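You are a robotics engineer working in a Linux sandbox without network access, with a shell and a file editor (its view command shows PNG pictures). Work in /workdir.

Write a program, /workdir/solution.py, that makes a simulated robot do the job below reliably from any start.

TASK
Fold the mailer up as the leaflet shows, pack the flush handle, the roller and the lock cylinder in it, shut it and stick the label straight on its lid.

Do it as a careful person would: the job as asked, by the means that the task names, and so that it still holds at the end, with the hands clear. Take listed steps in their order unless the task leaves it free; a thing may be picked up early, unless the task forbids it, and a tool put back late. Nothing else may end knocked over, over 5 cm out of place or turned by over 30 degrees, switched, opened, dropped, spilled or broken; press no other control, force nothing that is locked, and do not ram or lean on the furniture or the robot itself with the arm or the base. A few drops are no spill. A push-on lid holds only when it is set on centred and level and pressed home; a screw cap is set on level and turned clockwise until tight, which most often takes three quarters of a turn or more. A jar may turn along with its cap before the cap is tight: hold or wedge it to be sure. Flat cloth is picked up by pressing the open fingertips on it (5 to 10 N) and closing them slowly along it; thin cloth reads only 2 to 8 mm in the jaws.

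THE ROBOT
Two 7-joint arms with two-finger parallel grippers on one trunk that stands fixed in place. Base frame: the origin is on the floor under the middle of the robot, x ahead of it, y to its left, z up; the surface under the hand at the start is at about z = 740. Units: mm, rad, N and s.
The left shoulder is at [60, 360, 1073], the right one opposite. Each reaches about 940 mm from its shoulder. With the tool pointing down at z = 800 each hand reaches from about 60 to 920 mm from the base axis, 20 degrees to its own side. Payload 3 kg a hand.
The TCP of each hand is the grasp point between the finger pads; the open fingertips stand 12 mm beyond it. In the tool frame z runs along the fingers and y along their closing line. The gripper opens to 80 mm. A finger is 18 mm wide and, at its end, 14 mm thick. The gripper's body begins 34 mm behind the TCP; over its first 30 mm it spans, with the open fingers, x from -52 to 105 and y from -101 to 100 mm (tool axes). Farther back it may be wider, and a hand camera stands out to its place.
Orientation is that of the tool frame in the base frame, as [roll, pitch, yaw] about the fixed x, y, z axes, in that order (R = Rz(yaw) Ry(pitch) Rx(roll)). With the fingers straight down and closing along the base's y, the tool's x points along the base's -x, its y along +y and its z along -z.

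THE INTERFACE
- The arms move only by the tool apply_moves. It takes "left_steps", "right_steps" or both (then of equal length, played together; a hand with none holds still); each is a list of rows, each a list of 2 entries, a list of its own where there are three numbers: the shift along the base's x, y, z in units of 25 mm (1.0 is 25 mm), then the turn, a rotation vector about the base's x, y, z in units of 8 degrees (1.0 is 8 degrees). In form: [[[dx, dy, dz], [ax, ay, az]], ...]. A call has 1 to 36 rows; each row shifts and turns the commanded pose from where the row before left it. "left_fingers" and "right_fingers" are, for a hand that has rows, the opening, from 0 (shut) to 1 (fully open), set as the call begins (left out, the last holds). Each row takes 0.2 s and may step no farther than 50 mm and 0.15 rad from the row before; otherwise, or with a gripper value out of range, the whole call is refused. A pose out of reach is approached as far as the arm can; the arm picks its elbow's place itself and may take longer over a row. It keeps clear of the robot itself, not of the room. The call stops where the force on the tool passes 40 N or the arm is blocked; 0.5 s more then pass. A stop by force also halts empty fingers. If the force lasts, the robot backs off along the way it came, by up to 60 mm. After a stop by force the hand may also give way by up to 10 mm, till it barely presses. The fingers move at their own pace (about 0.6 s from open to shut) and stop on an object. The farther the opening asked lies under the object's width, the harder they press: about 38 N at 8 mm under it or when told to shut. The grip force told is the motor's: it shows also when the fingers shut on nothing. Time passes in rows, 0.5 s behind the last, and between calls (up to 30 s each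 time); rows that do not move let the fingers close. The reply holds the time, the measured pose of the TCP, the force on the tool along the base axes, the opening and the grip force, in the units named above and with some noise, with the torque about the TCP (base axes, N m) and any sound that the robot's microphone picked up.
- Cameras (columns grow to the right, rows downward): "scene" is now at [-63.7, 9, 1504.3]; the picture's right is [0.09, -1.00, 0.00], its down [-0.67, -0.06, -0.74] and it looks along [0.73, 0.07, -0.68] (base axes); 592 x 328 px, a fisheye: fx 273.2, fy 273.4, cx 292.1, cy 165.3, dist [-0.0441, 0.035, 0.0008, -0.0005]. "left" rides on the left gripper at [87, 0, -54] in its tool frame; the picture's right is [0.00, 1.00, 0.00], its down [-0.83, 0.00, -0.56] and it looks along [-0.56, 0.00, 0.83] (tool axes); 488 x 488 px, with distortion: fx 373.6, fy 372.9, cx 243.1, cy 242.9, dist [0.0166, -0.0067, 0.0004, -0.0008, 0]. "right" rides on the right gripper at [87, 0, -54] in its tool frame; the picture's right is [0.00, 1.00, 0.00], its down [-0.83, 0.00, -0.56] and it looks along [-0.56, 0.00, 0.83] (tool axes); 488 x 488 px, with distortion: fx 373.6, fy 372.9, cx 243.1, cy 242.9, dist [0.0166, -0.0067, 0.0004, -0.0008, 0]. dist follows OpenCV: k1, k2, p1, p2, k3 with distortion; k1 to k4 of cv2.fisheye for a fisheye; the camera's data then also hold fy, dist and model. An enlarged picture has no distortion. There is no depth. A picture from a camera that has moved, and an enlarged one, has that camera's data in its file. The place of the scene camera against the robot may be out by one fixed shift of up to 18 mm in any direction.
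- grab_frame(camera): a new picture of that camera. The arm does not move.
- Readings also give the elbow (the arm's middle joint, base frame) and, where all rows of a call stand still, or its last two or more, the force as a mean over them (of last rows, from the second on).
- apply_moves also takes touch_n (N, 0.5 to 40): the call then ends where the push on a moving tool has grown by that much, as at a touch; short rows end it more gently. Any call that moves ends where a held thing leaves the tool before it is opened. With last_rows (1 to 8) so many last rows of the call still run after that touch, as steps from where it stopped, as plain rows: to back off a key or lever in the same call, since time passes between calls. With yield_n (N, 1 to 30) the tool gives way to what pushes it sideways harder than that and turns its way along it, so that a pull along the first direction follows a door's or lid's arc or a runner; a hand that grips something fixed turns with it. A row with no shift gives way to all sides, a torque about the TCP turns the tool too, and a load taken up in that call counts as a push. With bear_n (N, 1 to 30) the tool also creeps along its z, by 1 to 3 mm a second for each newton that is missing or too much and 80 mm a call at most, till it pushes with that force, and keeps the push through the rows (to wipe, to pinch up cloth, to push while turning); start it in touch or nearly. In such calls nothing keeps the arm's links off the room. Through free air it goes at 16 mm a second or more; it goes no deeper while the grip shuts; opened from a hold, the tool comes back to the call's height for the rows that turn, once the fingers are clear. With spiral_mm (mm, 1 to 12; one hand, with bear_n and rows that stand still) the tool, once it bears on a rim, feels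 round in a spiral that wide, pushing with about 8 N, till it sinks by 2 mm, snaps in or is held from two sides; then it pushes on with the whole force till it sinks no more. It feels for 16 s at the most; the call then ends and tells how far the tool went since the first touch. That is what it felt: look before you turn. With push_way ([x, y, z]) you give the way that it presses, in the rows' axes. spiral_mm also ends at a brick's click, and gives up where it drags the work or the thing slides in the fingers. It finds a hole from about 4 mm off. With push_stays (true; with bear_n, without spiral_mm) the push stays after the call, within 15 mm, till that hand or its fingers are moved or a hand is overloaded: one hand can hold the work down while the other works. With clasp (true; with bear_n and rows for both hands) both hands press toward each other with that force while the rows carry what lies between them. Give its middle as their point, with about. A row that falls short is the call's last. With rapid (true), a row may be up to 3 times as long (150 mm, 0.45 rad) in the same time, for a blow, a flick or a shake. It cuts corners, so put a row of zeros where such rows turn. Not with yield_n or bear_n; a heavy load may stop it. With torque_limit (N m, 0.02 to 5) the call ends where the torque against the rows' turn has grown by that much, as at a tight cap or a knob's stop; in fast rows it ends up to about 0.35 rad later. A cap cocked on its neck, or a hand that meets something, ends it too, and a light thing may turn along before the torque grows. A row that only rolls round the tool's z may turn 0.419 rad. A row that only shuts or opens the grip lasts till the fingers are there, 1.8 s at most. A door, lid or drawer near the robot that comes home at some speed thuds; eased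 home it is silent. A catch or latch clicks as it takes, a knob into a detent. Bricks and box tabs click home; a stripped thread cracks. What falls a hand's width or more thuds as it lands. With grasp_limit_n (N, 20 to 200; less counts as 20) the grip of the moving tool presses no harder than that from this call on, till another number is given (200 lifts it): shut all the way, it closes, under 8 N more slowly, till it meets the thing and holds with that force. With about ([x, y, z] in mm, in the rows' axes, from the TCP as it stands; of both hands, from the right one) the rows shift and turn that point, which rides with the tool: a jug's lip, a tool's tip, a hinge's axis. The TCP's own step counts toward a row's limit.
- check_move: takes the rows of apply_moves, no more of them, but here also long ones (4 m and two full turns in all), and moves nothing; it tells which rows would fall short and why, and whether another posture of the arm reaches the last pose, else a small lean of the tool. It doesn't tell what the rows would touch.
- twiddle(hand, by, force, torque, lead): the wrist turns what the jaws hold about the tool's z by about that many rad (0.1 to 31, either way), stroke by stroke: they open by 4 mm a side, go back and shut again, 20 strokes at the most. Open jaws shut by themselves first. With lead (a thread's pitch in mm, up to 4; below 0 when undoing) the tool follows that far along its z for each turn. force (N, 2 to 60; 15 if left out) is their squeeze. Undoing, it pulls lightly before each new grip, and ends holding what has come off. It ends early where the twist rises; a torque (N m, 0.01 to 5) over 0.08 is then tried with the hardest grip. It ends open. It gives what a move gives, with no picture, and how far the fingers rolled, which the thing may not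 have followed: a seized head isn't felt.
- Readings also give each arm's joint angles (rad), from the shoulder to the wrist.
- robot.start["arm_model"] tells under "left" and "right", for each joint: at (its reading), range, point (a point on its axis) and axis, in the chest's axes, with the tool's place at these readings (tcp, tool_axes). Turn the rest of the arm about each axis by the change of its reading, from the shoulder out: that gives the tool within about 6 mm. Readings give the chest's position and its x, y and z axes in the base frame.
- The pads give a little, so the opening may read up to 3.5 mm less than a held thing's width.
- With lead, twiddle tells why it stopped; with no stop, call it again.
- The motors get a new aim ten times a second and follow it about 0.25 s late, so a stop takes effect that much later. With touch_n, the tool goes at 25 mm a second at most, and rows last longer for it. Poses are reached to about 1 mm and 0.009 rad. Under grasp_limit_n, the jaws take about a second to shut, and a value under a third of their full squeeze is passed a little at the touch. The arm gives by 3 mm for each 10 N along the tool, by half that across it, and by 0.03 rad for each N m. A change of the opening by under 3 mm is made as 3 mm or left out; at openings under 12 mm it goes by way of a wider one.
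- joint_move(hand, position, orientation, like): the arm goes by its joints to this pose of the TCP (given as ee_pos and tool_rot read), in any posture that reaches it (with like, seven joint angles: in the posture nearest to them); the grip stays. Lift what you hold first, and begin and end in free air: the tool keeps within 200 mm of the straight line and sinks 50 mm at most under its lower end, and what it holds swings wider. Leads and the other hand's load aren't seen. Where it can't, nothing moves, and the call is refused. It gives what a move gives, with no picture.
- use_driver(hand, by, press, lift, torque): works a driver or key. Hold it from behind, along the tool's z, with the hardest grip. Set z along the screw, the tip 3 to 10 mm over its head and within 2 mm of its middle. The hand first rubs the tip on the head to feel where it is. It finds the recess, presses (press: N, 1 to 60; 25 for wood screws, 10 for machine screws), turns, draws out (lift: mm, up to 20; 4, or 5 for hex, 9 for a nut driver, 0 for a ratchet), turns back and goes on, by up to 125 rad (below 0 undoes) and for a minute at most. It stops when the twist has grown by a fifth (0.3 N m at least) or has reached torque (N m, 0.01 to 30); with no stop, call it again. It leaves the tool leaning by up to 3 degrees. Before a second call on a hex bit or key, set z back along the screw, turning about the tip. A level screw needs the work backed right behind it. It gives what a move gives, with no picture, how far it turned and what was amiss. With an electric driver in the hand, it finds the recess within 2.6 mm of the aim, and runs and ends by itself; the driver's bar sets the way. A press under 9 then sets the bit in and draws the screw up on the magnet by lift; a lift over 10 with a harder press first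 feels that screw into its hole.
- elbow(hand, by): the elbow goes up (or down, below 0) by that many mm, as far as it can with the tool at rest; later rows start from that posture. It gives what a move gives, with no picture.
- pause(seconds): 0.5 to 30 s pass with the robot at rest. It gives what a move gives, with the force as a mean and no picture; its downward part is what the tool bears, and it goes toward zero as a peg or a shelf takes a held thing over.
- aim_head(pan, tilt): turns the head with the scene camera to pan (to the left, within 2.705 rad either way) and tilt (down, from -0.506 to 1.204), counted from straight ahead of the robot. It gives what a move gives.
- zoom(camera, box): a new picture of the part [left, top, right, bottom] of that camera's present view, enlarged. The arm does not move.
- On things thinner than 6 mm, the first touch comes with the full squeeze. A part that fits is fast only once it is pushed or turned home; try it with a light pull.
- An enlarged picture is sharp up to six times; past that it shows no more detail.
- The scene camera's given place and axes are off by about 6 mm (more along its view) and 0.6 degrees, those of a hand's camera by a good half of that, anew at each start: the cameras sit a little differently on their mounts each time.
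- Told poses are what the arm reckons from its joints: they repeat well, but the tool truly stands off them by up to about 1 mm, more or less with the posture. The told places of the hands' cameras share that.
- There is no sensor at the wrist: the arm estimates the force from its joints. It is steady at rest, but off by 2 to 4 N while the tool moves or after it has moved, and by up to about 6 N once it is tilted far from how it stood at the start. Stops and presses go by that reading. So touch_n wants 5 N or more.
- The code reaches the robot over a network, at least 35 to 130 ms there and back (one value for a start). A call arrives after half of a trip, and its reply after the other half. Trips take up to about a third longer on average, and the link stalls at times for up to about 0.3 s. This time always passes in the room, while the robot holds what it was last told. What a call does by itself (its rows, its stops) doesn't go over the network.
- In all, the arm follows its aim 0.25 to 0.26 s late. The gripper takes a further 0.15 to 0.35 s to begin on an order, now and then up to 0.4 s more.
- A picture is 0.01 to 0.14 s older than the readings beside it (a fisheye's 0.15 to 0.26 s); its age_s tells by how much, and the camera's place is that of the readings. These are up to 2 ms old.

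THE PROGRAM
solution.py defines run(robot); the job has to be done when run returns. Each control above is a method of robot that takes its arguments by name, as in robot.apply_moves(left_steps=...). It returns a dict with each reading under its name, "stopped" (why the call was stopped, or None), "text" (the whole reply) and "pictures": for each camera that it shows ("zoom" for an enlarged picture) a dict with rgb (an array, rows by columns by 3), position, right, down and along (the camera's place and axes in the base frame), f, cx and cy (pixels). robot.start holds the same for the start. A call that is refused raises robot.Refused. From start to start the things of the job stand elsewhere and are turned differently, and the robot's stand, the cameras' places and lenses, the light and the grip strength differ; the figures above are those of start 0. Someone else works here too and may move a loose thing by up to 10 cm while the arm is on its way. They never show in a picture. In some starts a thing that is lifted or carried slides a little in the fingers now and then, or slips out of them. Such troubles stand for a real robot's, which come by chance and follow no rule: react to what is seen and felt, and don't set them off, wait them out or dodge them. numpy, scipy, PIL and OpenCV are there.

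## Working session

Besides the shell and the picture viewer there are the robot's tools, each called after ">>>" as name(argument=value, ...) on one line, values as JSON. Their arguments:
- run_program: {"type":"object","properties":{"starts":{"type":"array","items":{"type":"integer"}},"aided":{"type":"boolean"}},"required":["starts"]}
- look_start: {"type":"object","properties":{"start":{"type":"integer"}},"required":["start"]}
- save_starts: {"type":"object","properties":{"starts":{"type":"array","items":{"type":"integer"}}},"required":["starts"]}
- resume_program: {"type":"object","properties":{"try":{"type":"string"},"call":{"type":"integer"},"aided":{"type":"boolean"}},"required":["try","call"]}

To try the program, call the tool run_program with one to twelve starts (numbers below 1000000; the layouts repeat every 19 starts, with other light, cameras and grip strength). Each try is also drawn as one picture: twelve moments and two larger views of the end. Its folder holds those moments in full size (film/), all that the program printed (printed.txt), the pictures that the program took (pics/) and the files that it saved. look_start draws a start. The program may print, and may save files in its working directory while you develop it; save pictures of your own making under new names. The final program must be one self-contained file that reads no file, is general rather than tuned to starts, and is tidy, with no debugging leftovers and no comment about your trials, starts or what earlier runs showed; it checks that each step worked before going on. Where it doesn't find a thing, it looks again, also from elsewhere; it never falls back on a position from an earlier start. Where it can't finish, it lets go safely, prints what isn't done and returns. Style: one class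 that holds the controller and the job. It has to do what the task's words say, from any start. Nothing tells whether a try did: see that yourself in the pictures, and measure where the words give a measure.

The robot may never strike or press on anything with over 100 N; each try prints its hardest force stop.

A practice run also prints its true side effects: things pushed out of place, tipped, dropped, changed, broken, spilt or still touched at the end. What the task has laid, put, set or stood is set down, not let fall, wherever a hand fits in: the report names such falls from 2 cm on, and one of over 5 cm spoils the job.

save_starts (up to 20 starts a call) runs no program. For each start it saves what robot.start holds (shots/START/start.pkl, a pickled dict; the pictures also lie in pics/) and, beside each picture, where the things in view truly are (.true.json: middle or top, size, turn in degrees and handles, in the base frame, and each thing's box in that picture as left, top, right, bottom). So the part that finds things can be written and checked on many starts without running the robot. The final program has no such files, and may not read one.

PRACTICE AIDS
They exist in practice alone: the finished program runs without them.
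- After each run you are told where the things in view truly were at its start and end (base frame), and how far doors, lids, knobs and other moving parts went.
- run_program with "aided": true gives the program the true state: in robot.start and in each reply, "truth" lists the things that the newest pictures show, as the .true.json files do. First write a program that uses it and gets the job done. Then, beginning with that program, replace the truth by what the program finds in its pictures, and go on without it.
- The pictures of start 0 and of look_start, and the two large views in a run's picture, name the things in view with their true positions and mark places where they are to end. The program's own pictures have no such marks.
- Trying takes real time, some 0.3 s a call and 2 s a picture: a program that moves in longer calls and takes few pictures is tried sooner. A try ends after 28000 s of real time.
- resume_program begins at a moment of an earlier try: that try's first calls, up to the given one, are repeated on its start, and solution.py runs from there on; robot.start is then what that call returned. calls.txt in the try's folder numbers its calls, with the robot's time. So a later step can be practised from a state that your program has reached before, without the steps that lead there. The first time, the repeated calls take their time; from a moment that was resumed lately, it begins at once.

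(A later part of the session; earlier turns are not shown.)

```bash
cd /workdir; cat src/g_finish.py; cat src/z_dev.py
```

```text
    # ---- the lid's flaps

    @staticmethod
    def on_lid(lid, pose):
        """A pose given in the lid's frame: from its crease, y runs along it and z inward."""
        rot = turn('x', 90 + lid)
        return LID_CREASE + rot.apply(pose[0]), rot * pose[1]

    def lid_angle(self):
        return self.state['lid'] + self.state['back'] - 90

    def hold_tray(self, hand):
        """Hold the front wall; the left hand stays upright, where it is clear of a folded wing."""
        self.hold_front(hand, *{'left': (45, 52, 0), 'right': ()}[hand])

    def fold_tuck(self):
        """Bend the tuck flap inward and the lid back, so that the hand stays nearly upright."""
        def pose(lid, tuck):
            along, side = vec(0, cos(tuck), sin(tuck)), vec(-1, 0, 0)
            rot = axes(-cos(20) * along - sin(20) * side, cos(20) * side - sin(20) * along)
            return self.on_lid(lid, (vec(-35, 109.5, 0) + 36 * along, rot))

        start, bent, rest = (self.lid_angle(), self.state['tuck']), (-92, 115), (-54, 68)
        self.hold_tray('right')
        self.overbend('left', [pose(*angles) for angles in np.linspace(start, bent, 13)],
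                      [pose(*angles) for angles in np.linspace(bent, rest, 5)[1:]], 50, 40, 55)
        self.state.update(lid=rest[0], tuck=rest[1])
        self.let_go('right', 24)

    def fold_wing(self, hand):
        """Sweep a wing of the lid inward with the shut fingertips."""
        s, lid = SIDE[hand], self.lid_angle()
        rot = turn('z', s * 10) * turn('y', s * 45) * ACROSS

        def pose(angle, radius=40):
            corner = np.interp(angle, (120, 145), (14, -14))
            point = (s * (97 + radius * cos(angle) + 1.5 * sin(angle)), 58, radius * sin(angle) - 1.5 * cos(angle))
            return self.on_lid(lid, at(point, rot, (0, s * corner, 12)))

        sweep = [pose(angle) for angle in np.linspace(0, 154, 18)]
        self.hold_tray(OTHER[hand])
        self.travel({hand: [back(pose(-12, 70), 60), *sweep]}, {hand: 0})
        self.move({hand: [back(pose(-12, 70), 10), pose(-12, 42)]}, step=20)
        self.move({hand: sweep}, step=8, wait=50)
        self.state[f'{hand} wing'] = 88
        self.move({hand: [*(pose(angle) for angle in np.linspace(154, 75, 6)[1:]), back(pose(75), 70)]})
        self.let_go(OTHER[hand], 24)

    # ---- packing

    def in_tray(self, name):
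        """Whether the left hand's camera shows an item in the tray."""
        view = self.view_from('left', (0, 0, 0), turn('x', -22) * ACROSS, 300)
        floor = np.zeros(MAP.shape[:2], np.uint8)
        self.paint(floor, self.placed(corners((-92, -48, 0), (92, 48, 0)), self.mailer_place()))
        place = self.find_item(view, name, floor, CARD)
        if place is not None:
            self.items[name] = place
        return place is not None

    def pack(self, name):
        """Carry an item low over the table to the tray's side, and from there over its wall."""
        point, rot, opening, nudge = BERTHS[name]
        beside = at((-230, -45, 35), rot)
        over = [at(spot, rot) for spot in ((-195, -45, 85), (point[0], -20, 85), (*point[:2], 75))]

        def fetch(pose):
            x, y, _ = pose[0]
            halfway = self.route(pose, beside, 0)[2][1]
            return [at((min(x, -230), y, 35), pose[1]), at((-230, (y - 45) / 2, 35), halfway), beside]

        if name in self.fetched and self.in_tray(name):
            return
        self.pick(name, lambda pose: [*fetch(pose), *over, at(point, rot)])
        self.fetched.add(name)
        self.carry(fetch(self.taken))
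        if not self.unmoved():
            raise Trouble('the mailer has been moved')
        self.carry(over)
        self.set_down(at(point, rot))
        self.move({'left': shifted(self.now('left'), dy=nudge)}, step=8, strict=False)
        self.move(jaws={'left': opening}, wait=3, loose=True)
        self.move({'left': [at((point[0], -10, 85), rot), at((point[0], -45, 120), rot)]}, step=15, loose=True)
        if not self.in_tray(name):
            raise Trouble(f'the {name} is not in the tray')

    # ---- shutting

    def raise_lid(self):
        """Push the lid upright from behind while the left hand holds the tray."""
        start, rot = self.lid_angle(), turn('x', -30) * turn('y', 12) * ALONG['right']

        def pose(lid, gap=0):
            deep = np.interp(lid, (-36, -28), (8, 0))
            point, _ = self.on_lid(lid, (vec(45, 101.5 + deep, -1.5 - gap), rot))
            return at(point, rot, (0, 14, 12 - deep))

        push = [pose(lid) for lid in np.linspace(start, 5, 12)]
        self.hold_tray('left')
        self.travel({'right': [back(pose(start, 14), 70), *push]}, {'right': 0})
        self.move({'right': pose(start, 14)}, step=20)
        self.move({'right': push}, step=10, wait=40)
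        self.state.update(lid=-15, tuck=60)
        self.move({'right': [*(pose(lid) for lid in np.linspace(5, -27, 4)[1:]), back(pose(-27), 70)]})
        self.let_go('left', 24)
        self.move({'left': shifted(self.now('left'), -180, -20)})

    def shut_lid(self):
        """Lead the tuck in behind the front wall and press the lid home.

        The hand sits astride the lid's far crease, one fingertip on the tuck and one on the
        lid. The tuck is bent no more than it must be: its spring is what keeps the lid shut.
        """
        def astride(lid, tuck, reach):
            point = vec(20, 109.5 + reach * cos(tuck) + 1.5 * sin(tuck), reach * sin(tuck) - 1.5 * cos(tuck))
            rot = turn('x', max(lid - np.degrees(np.arccos((point[2] + 1.5) / 70)), -40)) * ALONG['right']
            return at(self.on_lid(lid, (point, rot))[0], rot, (0, 35, 12))

        def pressing(lid, pitch, dz=0):
            rot = turn('x', pitch) * ALONG['right']
            return shifted(at(self.on_lid(lid, (vec(20, 37, -1.5), rot))[0], rot, (0, -40, 12)), dz=dz)

        lid = self.lid_angle()
        if lid < 66:
            way = [(lid, self.state['tuck'] - 10, 40), (np.clip(lid + 3, 12, 66), 100, 40),
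                   (np.clip(lid + 5, 30, 66), 114, 40), (66, 114, 40), (77, 108, 24)]
            path = [astride(*values) for ends in zip(way, way[1:]) for values in np.linspace(*ends, 9)[1:]]
            self.approach({'right': [back(astride(*way[0]), 60), *path[::4], pressing(91, -10)]}, {'right': 70})
            self.move({'right': astride(*way[0])}, step=20)
            self.state['lid'] = 40
            self.move({'right': path}, step=8, loose=True)
        else:
            self.approach({'right': [pressing(79, 2, 40), pressing(91, -10)]}, {'right': 80})
        self.move({'right': pressing(79, 2)}, {'right': 80}, step=4, wait=2, loose=True)
        self.move({'right': [pressing(83, -10), pressing(91, -10, -3)]}, step=4, wait=50, loose=True)
        self.state.update({'lid': 90, 'tuck': 90, 'left wing': 90, 'right wing': 90})
        self.move({'right': shifted(self.now('right'), dz=60)}, step=10, loose=True)

    # ---- the label

    @staticmethod
    def slanted(rise, hold):
        """A hand that comes at the label from the front, by so many degrees over the level."""
        swing, side = hold
        toward, right = vec(0, -cos(rise), sin(rise)), vec(1, 0, 0)
        return axes(-cos(swing) * toward - sin(swing) * right, side * (cos(swing) * right - sin(swing) * toward))

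    def laying(self, hold, height, opening=0):
        """The pose that has the lower fingertip at a height over the lid as the label is laid."""
        rot = self.slanted(52, hold)
        return at((14, -35.8 + 0.33 * height, 60.5 + height), rot, (0, opening / 2 * np.sign(-rot.apply([0, 1, 0])[2]), 12))

    def peel_label(self):
        """Pinch the end of the label that sticks out of the feeder, and peel it up."""
        def path(rise, hold):
            grip = at((0, -22.5 - 11 * cos(rise), LABEL_HEIGHT + 11 * sin(rise)), self.slanted(rise, hold))
            peel = [shifted(grip, 0, dy, dz) for dy, dz in ((1, 12), (6, 30), (18, 55), (30, 90), (30, 140))]
            return [self.seen_from(self.label, pose) for pose in (back(grip, 50), grip, *peel)]

        self.seek_label()
        later = {hold: self.best_ease('right', [self.laying(hold, 110), shifted(self.laying(hold, 18), dy=-40)])
                 for hold in HOLDS}
        ways = sorted(itertools.product((38, 48, 58), HOLDS),
                      key=lambda way: way[0] / 200 - min(self.best_ease('right', path(*way)), later[way[1]]))
        for rise, hold in ways[:5]:
            if self.suit('right', path(rise, hold)):
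                break
        else:
            raise Trouble('the label is out of reach')
        ready, grip, *peel = path(rise, hold)
        self.travel({'right': [ready, grip, *peel]}, {'right': 46})
        self.move({'right': grip}, step=10, wait=1)
        self.move(jaws={'right': 0}, wait=4)
        self.hold = hold
        self.move({'right': peel}, step=6)

    def lay_label(self):
        """Set the label's far edge on the lid, and roll the rest down after it."""
        pose = partial(self.laying, self.hold)
        self.travel({'right': [pose(110), shifted(pose(18), dy=-40)]})
        self.move({'right': pose(75)}, step=10, wait=5)
        self.hold = None
        for height in (62, 45, 30, 18):
            self.move({'right': pose(height)}, step=5, wait=1, loose=True)
        self.move({'right': pose(18, 16)}, {'right': 16}, wait=3, loose=True)
        self.move({'right': shifted(self.now('right'), dy=-14)}, step=3, loose=True)
        self.move({'right': shifted(self.now('right'), dy=-25)}, step=5, loose=True)
        self.move({'right': shifted(self.now('right'), dz=50)})

    def label_on_lid(self):
        """The label's place on the lid, or None."""
        lid = np.zeros(MAP.shape[:2], np.uint8)
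        self.paint(lid, self.placed(corners((-80, -40, 0), (80, 40, 0)), self.mailer_place()))
        self.park(*HANDS)
        return self.find_label(self.mailer_picture(), LID_CREASE[2], lid)

    def put_label_on(self):
        if self.hold is None:
            if self.label_on_lid() is not None:
                return
            self.peel_label()
            self.look()
        self.lay_label()
        if self.label_on_lid() is None:
            raise Trouble('the label is not on the lid')

    def press_label(self):
        """Dab the label down from its far end to its near one."""
        place = self.label_on_lid()
        if place is None:
            raise Trouble('the label is not on the lid')
        x, y, _ = self.seen_from(place, (vec(0, 0, 0), ACROSS))[0]
        dabs = [at((x, y + dy, 57.5 + 0.03 * dy + up), ACROSS) for dy in (36, 18, 0, -18, -36) for up in (9, 0, 0, 9)]
        self.approach({'right': [shifted(dabs[0], dz=25), *dabs]}, {'right': 24})
        self.move({'right': dabs}, step=5)

    # ---- the job

    def steps(self):
        """Each step's name and action, and the least angles that creases must have after it."""
        return [
            ('finding the blank', self.survey, {}),
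            ('making room', self.make_room, {}),
            *((f'creasing the {hand} inner wall', partial(self.raise_flap, hand, 'inner'), {f'{hand} inner': 70})
              for hand in HANDS[::-1]),
            ('creasing the front wall', self.rock_forward, {'front': 36}),
            *((f'folding the {hand} back ear', partial(self.raise_flap, hand, 'back ear'), {f'{hand} back ear': 72})
              for hand in HANDS[::-1]),
            ('raising the front wall', self.bend_front_wall, {'front': 64}),
            ('folding the right front ear', self.stand_front_wall, {'front': 79, 'right front ear': 62}),
            ('folding the left front ear', self.fold_left_ear, {'left front ear': 62}),
            ('rolling up the right side', self.fold_right_side, {'back': 75, 'right outer': 75, 'right top': 65}),
            ('rolling up the left side', self.fold_left_side, {'left outer': 75, 'left top': 65}),
            ('folding the tuck', self.fold_tuck, {'lid': -75, 'tuck': 52}),
            *((f'folding the {hand} wing', partial(self.fold_wing, hand), {f'{hand} wing': 74}) for hand in HANDS),
            *((f'packing the {name}', partial(self.pack, name), {}) for name in ITEMS),
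            ('raising the lid', self.raise_lid, {'lid': -32, 'tuck': 40}),
            ('shutting the lid', self.shut_lid, {'lid': 82}),
            ('sticking the label on', self.put_label_on, {}),
            ('pressing the label down', self.press_label, {}),
        ]

    def review(self, goals):
        """Look at the mailer with the hands out of the way; returns the creases that fall short."""
        self.park(*HANDS)
        more = []
        if 'lid' in goals:
            lean = np.interp(self.state['lid'], (40, 80), (21, 36))
            more = [self.view_from('left', (0, 30, 70), turn('y', -lean) * ALONG['left'], 340)]
            self.park('left')
        self.look([name for name in goals if name not in self.locked], more)
        return [name for name, angle in goals.items() if self.state[name] < angle]

    def get_clear(self):
        """Put back an item that is carried, let go of the mailer, and park the hands."""
        self.settle(*HANDS)
        taken, self.taken = self.taken, None
        if taken and self.opening('left') > 10:
            low = self.now('left')[0][0] < -200
            with suppress(Trouble):
                self.carry(self.route(self.now('left'), shifted(taken, dz=30), 30 if low else None))
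                self.set_down(taken)
        hands = [hand for hand in HANDS if not self.parked(hand) and (hand == 'left' or self.hold is None)]
        self.move(jaws={hand: np.clip(self.opening(hand) + 16, 28, 80) for hand in hands if self.grips(hand)},
                  wait=2, strict=False, loose=True)
        for hand in hands:
            self.move({hand: back(self.now(hand), 60)}, step=15, strict=False, loose=True)
        self.park(*HANDS)

    def attempt(self, name, action, goals):
        """Do a step, and again if it did not work; returns whether it is done."""
        for again in range(4):
            try:
                if again:
                    self.get_clear()
                    if self.backdrop and not self.review(goals) and goals:
                        return True
                action()
                short = self.review(goals)
                if not short:
                    return True
                print(f'Trouble in {name}: not folded far enough: {", ".join(short)}')
            except (Trouble, self.robot.Refused) as trouble:
                print(f'Trouble in {name}: {trouble}')
        return False

    def run(self):
        steps = self.steps()
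        while steps and self.attempt(*steps[0]):
            steps.pop(0)
        if steps:
            self.hold = None
            with suppress(Trouble, self.robot.Refused):
                self.get_clear()
                self.move(jaws=dict.fromkeys(HANDS, 40), wait=2, loose=True)
            print('Not done:', ', '.join(name for name, _, _ in steps))


def run(robot):
    MailerJob(robot).run()


import pickle, base64, zlib, time, traceback
np.set_printoptions(precision=1, suppress=True, linewidth=200)


LOG = open('calls.pkl', 'wb'); SEEN = open('seen.pkl', 'wb'); OUT = open('log.txt', 'w'); say = print
def print(*a, **k):
    say(*a, **k, file=OUT, flush=True)
    if a and str(a[0]).startswith(('Trouble', 'Not done')): say(' '.join(map(str, a))[:110])


class Counter:
    def __init__(s, robot, n): s._r = robot; s.n = n; s.truth = {}; s.start = robot.start; s.Refused = robot.Refused; s.upd(robot.start)
    def upd(s, r):
        s.fresh = {t['name']: t for t in r.get('truth') or []}; s.truth.update(s.fresh)
    def __getattr__(s, name):
        def call(**k):
            s.n += 1
            try: r = getattr(s._r, name)(**k)
            except s.Refused as e: print('  [%d] REFUSED' % s.n, name, str(e)[:160]); raise
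            if name in ('zoom', 'grab_frame'): s.upd(r)
            elif name != 'check_move': pickle.dump((s.n, name, k, {a: b for a, b in r.items() if a not in ('pictures', 'truth', 'arm_model')}, where()), LOG); LOG.flush()
            if name == 'check_move': s.check = ' '.join('%s: %s' % (h, str(r.get(h + ' hand would fall short'))[:110]) for h in HANDS if r.get(h + ' hand would fall short'))
            return r
        return call


def where(frames=None):
    names = [f for f in (frames or traceback.extract_stack()) if f.name not in ('move', 'run', 'call', 'take', 'where', 'script', 'attempt', '<module>', '<lambda>', 'st', 'act') and f.filename == where.__code__.co_filename]
    return ' < '.join('%s:%d' % (f.name, f.lineno) for f in names[::-1][:4])
def true_name(n): return 'mailer ' + {'front': 'front wall', 'back': 'back wall', 'tuck': 'tuck flap'}.get(n, n.replace('wing', 'lid wing').replace('outer', 'outer wall').replace('inner', 'inner wall').replace('top', 'wall top'))
def short(n): return n.replace('left ', 'L').replace('right ', 'R').replace('front ear', 'fe').replace('back ear', 'be')


class Dev(MailerJob):
    KEEP = ('state', 'aim', 'table_tint', 'table_light', 'items', 'overview', 'label', 'edge', 'table', 'room', 'head_room', 'origin', 'heading', 'work', 'shown', 'backdrop', 'locked', 'fetched', 'taken', 'hold')
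    shown = {}

    def force(s, h): return s.heading.inv().apply(s.reading[h + '_force'])

    def st(s, tag, end='\n'):
        print('  [%d] %s' % (s.robot.n, tag), ' | '.join('%s p%s e%s F%s o%.1f q%s' % (h[0], s.to_work(s.measured(h))[0].round(), s.heading.inv().apply(s.measured(h)[0] - s.aim[h][0]), s.force(h).round(), s.opening(h), s.joints(h)) for h in HANDS if not s.parked(h)), end=end)

    def take(s, r):
        super().take(r)
        if r['stopped']: s.st('STOP ' + r['stopped'][:90] + ' @ ' + where() + '\n       ')
        for l in r['text'].splitlines():
            if 'short' in l or 'reach' in l: print('  [%d] !' % s.robot.n, l[:200], where())
        if 'heard' in r['text']: print('  [%d]' % s.robot.n, [l for l in r['text'].splitlines() if 'heard' in l][0][:60], where())

    def move(s, paths=None, *a, **k):
        ok = super().move(paths, *a, **k)
        lag = max(np.linalg.norm(s.measured(h)[0] - s.aim[h][0]) for h in HANDS)
        if lag > 14 or VERBOSE: s.st('lag ' + where())
        for h in HANDS:
            if paths and h in paths:
                e = s.follow(h, s.joints(h), [s.measured(h)])[1]
                if e < 0.45: print('  [%d] ease %s %.2f' % (s.robot.n, h, e), s.joints(h), where())
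        return ok

    def park_in(s, h, posture):
        super().park_in(h, posture)
        print('  [%d] posture %s %d off %.2f' % (s.robot.n, h, [p is posture for p in POSTURES].index(True), np.abs(s.joints(h) - s.parked_joints(h, posture)).max()))

    def suit(s, h, path):
        r = super().suit(h, path); e = s.ease(h, path)
        if e < 0.7 or not r: print('  [%d] suit %s %.2f' % (s.robot.n, h, e), r, s.to_base(path[0])[0].round(), where())
        return r

    def can_reach(s, p):
        ok = super().can_reach(p)
        if not ok: print('  [%d] unreachable' % s.robot.n, s.robot.check)
        return ok

    def true_state(s, T=None):
        T = T or s.robot.fresh; out = {n: T[true_name(n)]['now'] for n in CREASES if true_name(n) in T}
        if 'mailer' in T: out.update(x=T['mailer']['centre'][0], y=T['mailer']['centre'][1], yaw=T['mailer']['yaw'], tilt=T['mailer']['tilt'])
        return out

    def picture(s, camera, around=None):
        s.view = super().picture(camera, around); s.view['n'] = s.robot.n
        pickle.dump(dict(view={k: v for k, v in s.view.items() if k not in ('rgb', 'chroma', 'hidden')}, state=dict(s.state), truth=s.robot.fresh, where=where(), items=dict(s.items), locked=set(s.locked), label=s.label,
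                         reading={k: v for k, v in s.reading.items() if k not in ('pictures', 'truth', 'arm_model')}, tint=s.table_tint, light=s.table_light), SEEN); SEEN.flush()
        return s.view

    def ang(s, tag='', cams=('scene',)):
        t = {}
        for c in cams: s.robot.grab_frame(camera=c); t.update(s.true_state())
        loc = s.to_work((vec(t['x'], t['y'], TABLE), NEUTRAL))[0][:2] if 'x' in t else ''
        print('  [%d] %s true:' % (s.robot.n, tag), loc, t.get('yaw'), t.get('tilt'), ' '.join('%s=%d' % (short(n), round(t[n])) for n in CREASES if n in t and abs(t[n] - s.shown.get(n, 0)) > 1.5))
        s.shown = {**s.shown, **t}

    def measure(s, views, changed=()):
        s.share = super().measure(views, changed); return s.share

    def look(s, changed=(), more=()):
        before = dict(s.state); T = dict(s.robot.fresh) if more else {}
        try: super().look(changed, more)
        finally:
            t = s.true_state({**T, **s.robot.fresh})
            if not t:
                print('  [%d] look %.2f' % (s.robot.n, s.share), s.mailer_place(), ' '.join('%s=%d' % (short(n), round(s.state[n])) for n in CREASES if abs(s.state[n] - s.shown.get(n, 0)) > 2.5)); s.shown = dict(s.state)
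            else:
                d = [wrap(s.state[k] - t[k]) for k in ('x', 'y', 'yaw')] if 'x' in t else []
                print('  [%d] look %.2f moved%s err%s' % (s.robot.n, s.share, vec(*[wrap(t.get(k, s.state[k]) - before[k]) for k in ('x', 'y', 'yaw')]), np.array(d)), 'tilt%d' % t['tilt'] if t.get('tilt') else '',
                      ' '.join('%s=%d(%+d)' % (short(n), round(t[n]), round(s.state[n] - t[n])) for n in CREASES if n in t and (n in changed or abs(t[n] - s.shown.get(n, 0)) > 3.5 or abs(s.state[n] - t[n]) > 6)))
                s.shown = {**s.shown, **t}

    def unmoved(s):
        r = super().unmoved()
        if not r: print('  [%d] NOT unmoved' % s.robot.n, s.mailer_place(), [s.true_state().get(k) for k in ('x', 'y', 'yaw')], where())
        return r

    def locate(s, name):
        r = super().locate(name); t = s.robot.truth.get(name)
        if t and (VERBOSE or r > 4 or np.linalg.norm(s.items[name][:2] - t['centre'][:2]) > 7):
            print('  [%d] locate' % s.robot.n, name, s.items[name], 'changed %.0f' % r, 'err', s.items[name][:2] - t['centre'][:2], '%.0f' % wrap(s.items[name][2] - t['yaw'], 180))
        return r

    def in_tray(s, name):
        r = super().in_tray(name); t = s.robot.fresh.get(name)
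        print('  [%d] in_tray' % s.robot.n, name, r, s.seen_from(s.items[name], (vec(0, 0, 0), ACROSS))[0][:2] if r else '', t and (s.to_work((vec(*t['centre']), ACROSS))[0], t['tilt'], round(wrap(t['yaw'] - s.state['yaw'], 180))))
        return r

    def find_label(s, view, height, allowed=ANYWHERE):
        r = super().find_label(view, height, allowed); t = s.robot.fresh.get('label')
        print('  [%d] label' % s.robot.n, height, r, t and (t['centre'], t['yaw'], t['tilt'], 'rel %.0f' % wrap(t['yaw'] - s.true_state().get('yaw', 0))), 'mine %.1f' % wrap(r[2] - s.state['yaw']) if r is not None else '')
        return r

    def lay_label(s): print('  hold', s.hold); super().lay_label()

    def cages(s, way):
        r = super().cages(way); print('  cages', len(way), r[:2]); return r

    def plan_places(s):
        way, work = super().plan_places(); print('  edge', s.edge, 'start', way[0], 'stage', way[-1], 'work', work, len(way)); return way, work

    def set_aside(s, name, spot): print('  [%d] aside' % s.robot.n, name, s.items[name], spot); super().set_aside(name, spot)

    def save(s, name):
        d = {k: getattr(s, k) for k in s.KEEP if hasattr(s, k)}
        if d.get('overview'): d['overview'] = {**{k: v for k, v in d['overview'].items() if k not in ('chroma', 'card', 'hidden', 'dark')}, 'rgb': np.zeros(d['overview']['rgb'].shape, np.uint8)}
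        d.update(n=s.robot.n, arms=s.arms, chest=s.chest, step=name)
        pickle.dump(d, open('ck_%s.pkl' % name, 'wb'))

    def attempt(s, name, action, goals):
        i = [n for n, _, _ in MailerJob.steps(s)].index(name)
        s.save('%02d' % i); print('%02d %s @%d t=%.0f cpu=%.0f' % (i, name, s.robot.n, s.reading['time'], time.process_time()))
        def act():
            try: action()
            except Trouble as e:
                print('  [%d] raised at' % s.robot.n, where(traceback.extract_tb(e.__traceback__))); raise
        return super().attempt(name, act, goals)

    def steps(s): return super().steps()[int(getattr(s, 'step', 0)):LAST + 1]


def run(robot):
    d = pickle.loads(zlib.decompress(base64.b64decode(CHECKPOINT))) if CHECKPOINT else {'n': 0}
    c = Counter(robot, d.pop('n'))
    if 'arms' in d: c.start = {**c.start, 'arm_model': d['arms']}
    job = Dev(c); job.__dict__.update(d)
    script(job)
    job.save('%02d' % (LAST + 1)); print('end @%d t=%.0f' % (job.robot.n, job.reading['time']))


def trace(j, cams=('scene',)):
    mv = j.move
    def move(*a, **k):
        ok = mv(*a, **k); j.st('m', ''); j.ang('', cams); return ok
    j.move = move


LAST = 99
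def script(j): j.run()
```

```bash
cd /workdir; cat lg.sh ms.sh build.py; ls
```

```text
# lg.sh RUN START [from-step]
sed -n "/^${3:-00} /,\$p" runs/$1_start$2/log.txt | grep -v "^  \[[0-9]*\] posture" | sed 's/:[0-9][0-9][0-9]*//g; s/ (1 is at the shoulder)//; s/; the commanded pose is now.* @/ @/; s/; the commanded pose is now.*//; s/suit < travel < //; s/approach < //' | cut -c1-${W:-190}
export OMP_NUM_THREADS=1 OPENBLAS_NUM_THREADS=1
echo $@ | tr ' ' '\n' | xargs -P2 -I{} sh -c 'python3 mock.py {} 2>&1 | tail -1 | sed "s/^/{}: /"'
for k in $@; do echo "== $k $(grep edge /tmp/mock/$k/log.txt | head -1) $(grep '  hold' /tmp/mock/$k/log.txt) $(tail -1 /tmp/mock/$k/log.txt)"; grep cages /tmp/mock/$k/log.txt | head -4 | cut -c1-80;  grep " suit " /tmp/mock/$k/log.txt | sed 's/:[0-9]*//g; s/travel < //; s/approach < //; s/pinch < //' | awk '$4<0.45' | cut -c1-110; done
import sys,glob,base64,zlib,pickle
# build.py [run ckname] | build.py final
core=''.join(open(f).read() for f in sorted(glob.glob('/workdir/src/[a-g]_*.py')))
if sys.argv[1:]==['final']: s=core
else:
    ck=''
    if len(sys.argv)>2:
        f=glob.glob('/workdir/runs/%s/ck_%s.pkl'%(sys.argv[1],sys.argv[2]))[0]
        ck=base64.b64encode(zlib.compress(open(f,'rb').read())).decode(); print(f,'call',pickle.load(open(f,'rb'))['n'])
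    s=core+open('/workdir/src/z_dev.py').read()+'\nVERBOSE = False\n'+open('/workdir/exp.py').read()+'\nCHECKPOINT = %r\n'%ck
compile(s,'solution.py','exec'); open('/workdir/solution.py','w').write(s)
b1.py
b2.py
b3.py
b4.py
b5.py
build.py
crop.py
dev.py
edges.json
exp.py
ik.py
lg.sh
lib0.py
lib1.py
lk.py
mock.py
model.py
mont.py
ms.sh
o1.txt
o2.txt
off.py
opt1.py
pics
runs
shots
solution.py
src
src_v1
start0
t.py
t1.py
t2.py
t3.py
t4.py
t5.py
t6.py
t7.py
v
```

```bash
cd /workdir; sh lg.sh 090 2 08 | cut -c1-260 | head -70
```

```text
08 folding the right front ear @208 t=400 cpu=10
  [216] unreachable right: row 11, 12, 13, 14, 15, 16 (row 11: joint 5, 6 at its end; short by 9.0 mm and 0.14 rad
  [218] unreachable right: row 11, 12, 13, 14, 15, 16 (row 11: joint 5, 6 at its end; short by 9.0 mm and 0.14 rad
  [219] unreachable right: row 11, 12, 13, 14, 15, 16 (row 11: joint 5, 6 at its end; short by 9.0 mm and 0.14 rad
  [221] unreachable right: row 11, 12, 13, 14, 15, 16 (row 11: joint 5, 6 at its end; short by 9.0 mm and 0.14 rad
  [221] suit right 0.59 False [ 387. -199.  845.] pinch
  [222] STOP stopped in row 16 (right hand): the arm was blocked (arm near the robot's body); the comma @ travel < pinch < overbend
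        l p[-184.    0.   41.] e[-0.4  0.1 -0.1] F[1. 0. 1.] o2.8 q[-1.1  1.3  1.2  2.4 -1.6  1.   1.3]
  [222] raised at travel < pinch < overbend
Trouble in folding the right front ear: stopped in row 16 (right hand): the arm was blocked (arm near the robot's body)
  [225] ease right 0.06 [-2.2  0.7  2.   3.  -0.8  0.3 -0.7] get_clear
  [227] look 0.90 moved[-0.8  1.8  0.4] err[ 0.5 -0.8 -0.5]  Linner=74(+2) Rfe=0(+0) Rinner=85(+6)
  [234] unreachable right: row 11, 12, 13, 14, 15, 16 (row 11: joint 5, 6 at its end; short by 9.0 mm and 0.157 ra
  [236] unreachable right: row 11, 12, 13, 14, 15, 16 (row 11: joint 5, 6 at its end; short by 9.0 mm and 0.157 ra
  [238] unreachable right: row 11, 12, 13, 14, 15, 16 (row 11: joint 5, 6 at its end; short by 8.0 mm and 0.14 rad
  [240] unreachable right: row 11, 12, 13, 14, 15, 16 (row 11: joint 5, 6 at its end; short by 8.0 mm and 0.14 rad
  [240] suit right 0.59 False [ 387. -198.  845.] pinch
  [241] STOP stopped in row 17 (right hand): the arm was blocked (arm near the robot's body); the comma @ travel < pinch < overbend
        l p[-185.    1.   42.] e[-0.8  0.6  0.9] F[ 2. -0.  1.] o2.8 q[-1.1  1.3  1.2  2.4 -1.6  1.   1.3]
  [241] raised at travel < pinch < overbend
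Trouble in folding the right front ear: stopped in row 17 (right hand): the arm was blocked (arm near the robot's body)
  [244] ease right 0.06 [-2.2  0.7  2.   3.  -0.8  0.3 -0.7] get_clear
  [246] look 0.89 moved[-0.5  1.8  0.5] err[ 0.6 -1.  -0.4]  Rfe=0(+0)
  [253] unreachable right: row 11, 12, 13, 14, 15, 16 (row 11: joint 5, 6 at its end; short by 9.0 mm and 0.157 ra
  [255] unreachable right: row 11, 12, 13, 14, 15, 16 (row 11: joint 5, 6 at its end; short by 9.0 mm and 0.157 ra
  [257] unreachable right: row 11, 12, 13, 14, 15, 16 (row 11: joint 5, 6 at its end; short by 8.0 mm and 0.157 ra
  [259] unreachable right: row 11, 12, 13, 14, 15, 16 (row 11: joint 5, 6 at its end; short by 9.0 mm and 0.157 ra
  [259] suit right 0.59 False [ 387. -197.  846.] pinch
  [260] STOP stopped in row 17 (right hand): the arm was blocked (arm near the robot's body); the comma @ travel < pinch < overbend
        l p[-184.    0.   41.] e[0.2 0.3 0.2] F[ 0. -1.  0.] o2.8 q[-1.1  1.3  1.2  2.4 -1.6  1.   1.3]
  [260] raised at travel < pinch < overbend
Trouble in folding the right front ear: stopped in row 17 (right hand): the arm was blocked (arm near the robot's body)
  [263] ease right 0.07 [-2.2  0.7  2.   3.  -0.8  0.3 -0.7] get_clear
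  [265] look 0.91 moved[-0.6  1.   0.4] err[ 0.7 -0.6 -0.3]  Rfe=0(+0)
  [272] unreachable right: row 11, 12, 13, 14, 15, 16 (row 11: joint 5, 6 at its end; short by 9.0 mm and 0.14 rad
  [274] unreachable right: row 11, 12, 13, 14, 15, 16 (row 11: joint 5, 6 at its end; short by 9.0 mm and 0.157 ra
  [276] unreachable right: row 11, 12, 13, 14, 15, 16 (row 11: joint 5, 6 at its end; short by 9.0 mm and 0.157 ra
  [278] unreachable right: row 11, 12, 13, 14, 15, 16 (row 11: joint 5, 6 at its end; short by 9.0 mm and 0.14 rad
  [278] suit right 0.59 False [ 388. -197.  846.] pinch
  [279] ease right 0.20 [-0.9  0.3  1.1  3.  -0.3 -0.3 -1.2] travel < pinch < overbend
  [280] ease right 0.44 [-0.4  0.6  0.7  2.9 -0.  -0.5 -1.4] pinch < overbend < crank_front_wall < stand_front_wall
  [289] look 0.89 moved[-0.7  1.6  0.3] err[ 0.6 -0.4 -0.4]  front=84(-1) Lbe=86(+4)
  [304] look 0.91 moved[-0.6  0.4  0.4] err[ 0.8 -0.3 -0.5]  Rfe=80(+0)
09 folding the left front ear @304 t=576 cpu=16
  [324] look 0.91 moved[ 0.2 -0.7  0.5] err[ 0.5 -0.8 -0.7]  Rinner=74(+1)
10 rolling up the right side @324 t=623 cpu=17
  [331] suit left 0.65 True [612.  71. 828.] pinch
  [341] look 0.87 moved[-1.5 -2.2  0.7] err[ 1.7 -0.2 -0.5]  back=23(-1)
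  [342] unreachable left: row 5, 6 (row 5: the arm is stretched; short by 4.0 mm and 0.017 rad; another posture of the arm reaches the l
  [344] unreachable left: row 5, 6 (row 5: the arm is stretched; short by 6.0 mm and 0.017 rad; another posture of the arm reaches the l
  [346] unreachable left: row 5, 6 (row 5: the arm is stretched; short by 6.0 mm and 0.017 rad; another posture of the arm reaches the l
  [347] unreachable left: row 5, 6 (row 5: the arm is stretched; short by 6.0 mm and 0.017 rad; another posture of the arm reaches the l
  [347] suit left 0.24 False [602.  70. 825.] pinch
  [348] ! left hand out of reach, approached as far as the arm can: row 12 (row 12: the arm is stretched; short by 5.0 mm and 0.017 rad) travel < pinch < raise_back_wall
  [348] raised at travel < pinch < raise_back_wall
Trouble in rolling up the right side: a hand fell short of its way
  [350] ! left hand out of reach, approached as far as the arm can: row 1 (row 1: the arm is stretched; short by 12.0 mm and 0.0 rad) get_clear
  [350] ease left 0.07 [ 0.1  1.4  0.9  0.5 -0.3  2.3  0.6] get_clear
  [355] look 0.37 moved[ 3.3  0.2 -0.5] err[-3.3 -0.2  0.5] tilt22 Router=0(-1) Rtop=6(+0)
Trouble in rolling up the right side: the mailer does not look as it should
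  [359] look 0.38 moved[ 3.3  0.2 -0.5] err[-3.3 -0.2  0.5] tilt22 Router=0(-1) Rtop=6(+0)
Trouble in rolling up the right side: the mailer does not look as it should
  [363] look 0.38 moved[ 3.3  0.2 -0.5] err[-3.3 -0.2  0.5] tilt22 Router=0(-1) Rtop=6(+0)
Trouble in rolling up the right side: the mailer does not look as it should
Not done: rolling up the right side, rolling up the left side, folding the tuck, folding the left wing, folding the right wing, packing the flush handle, packing the roller, packing the lock
end @365 t=693
```

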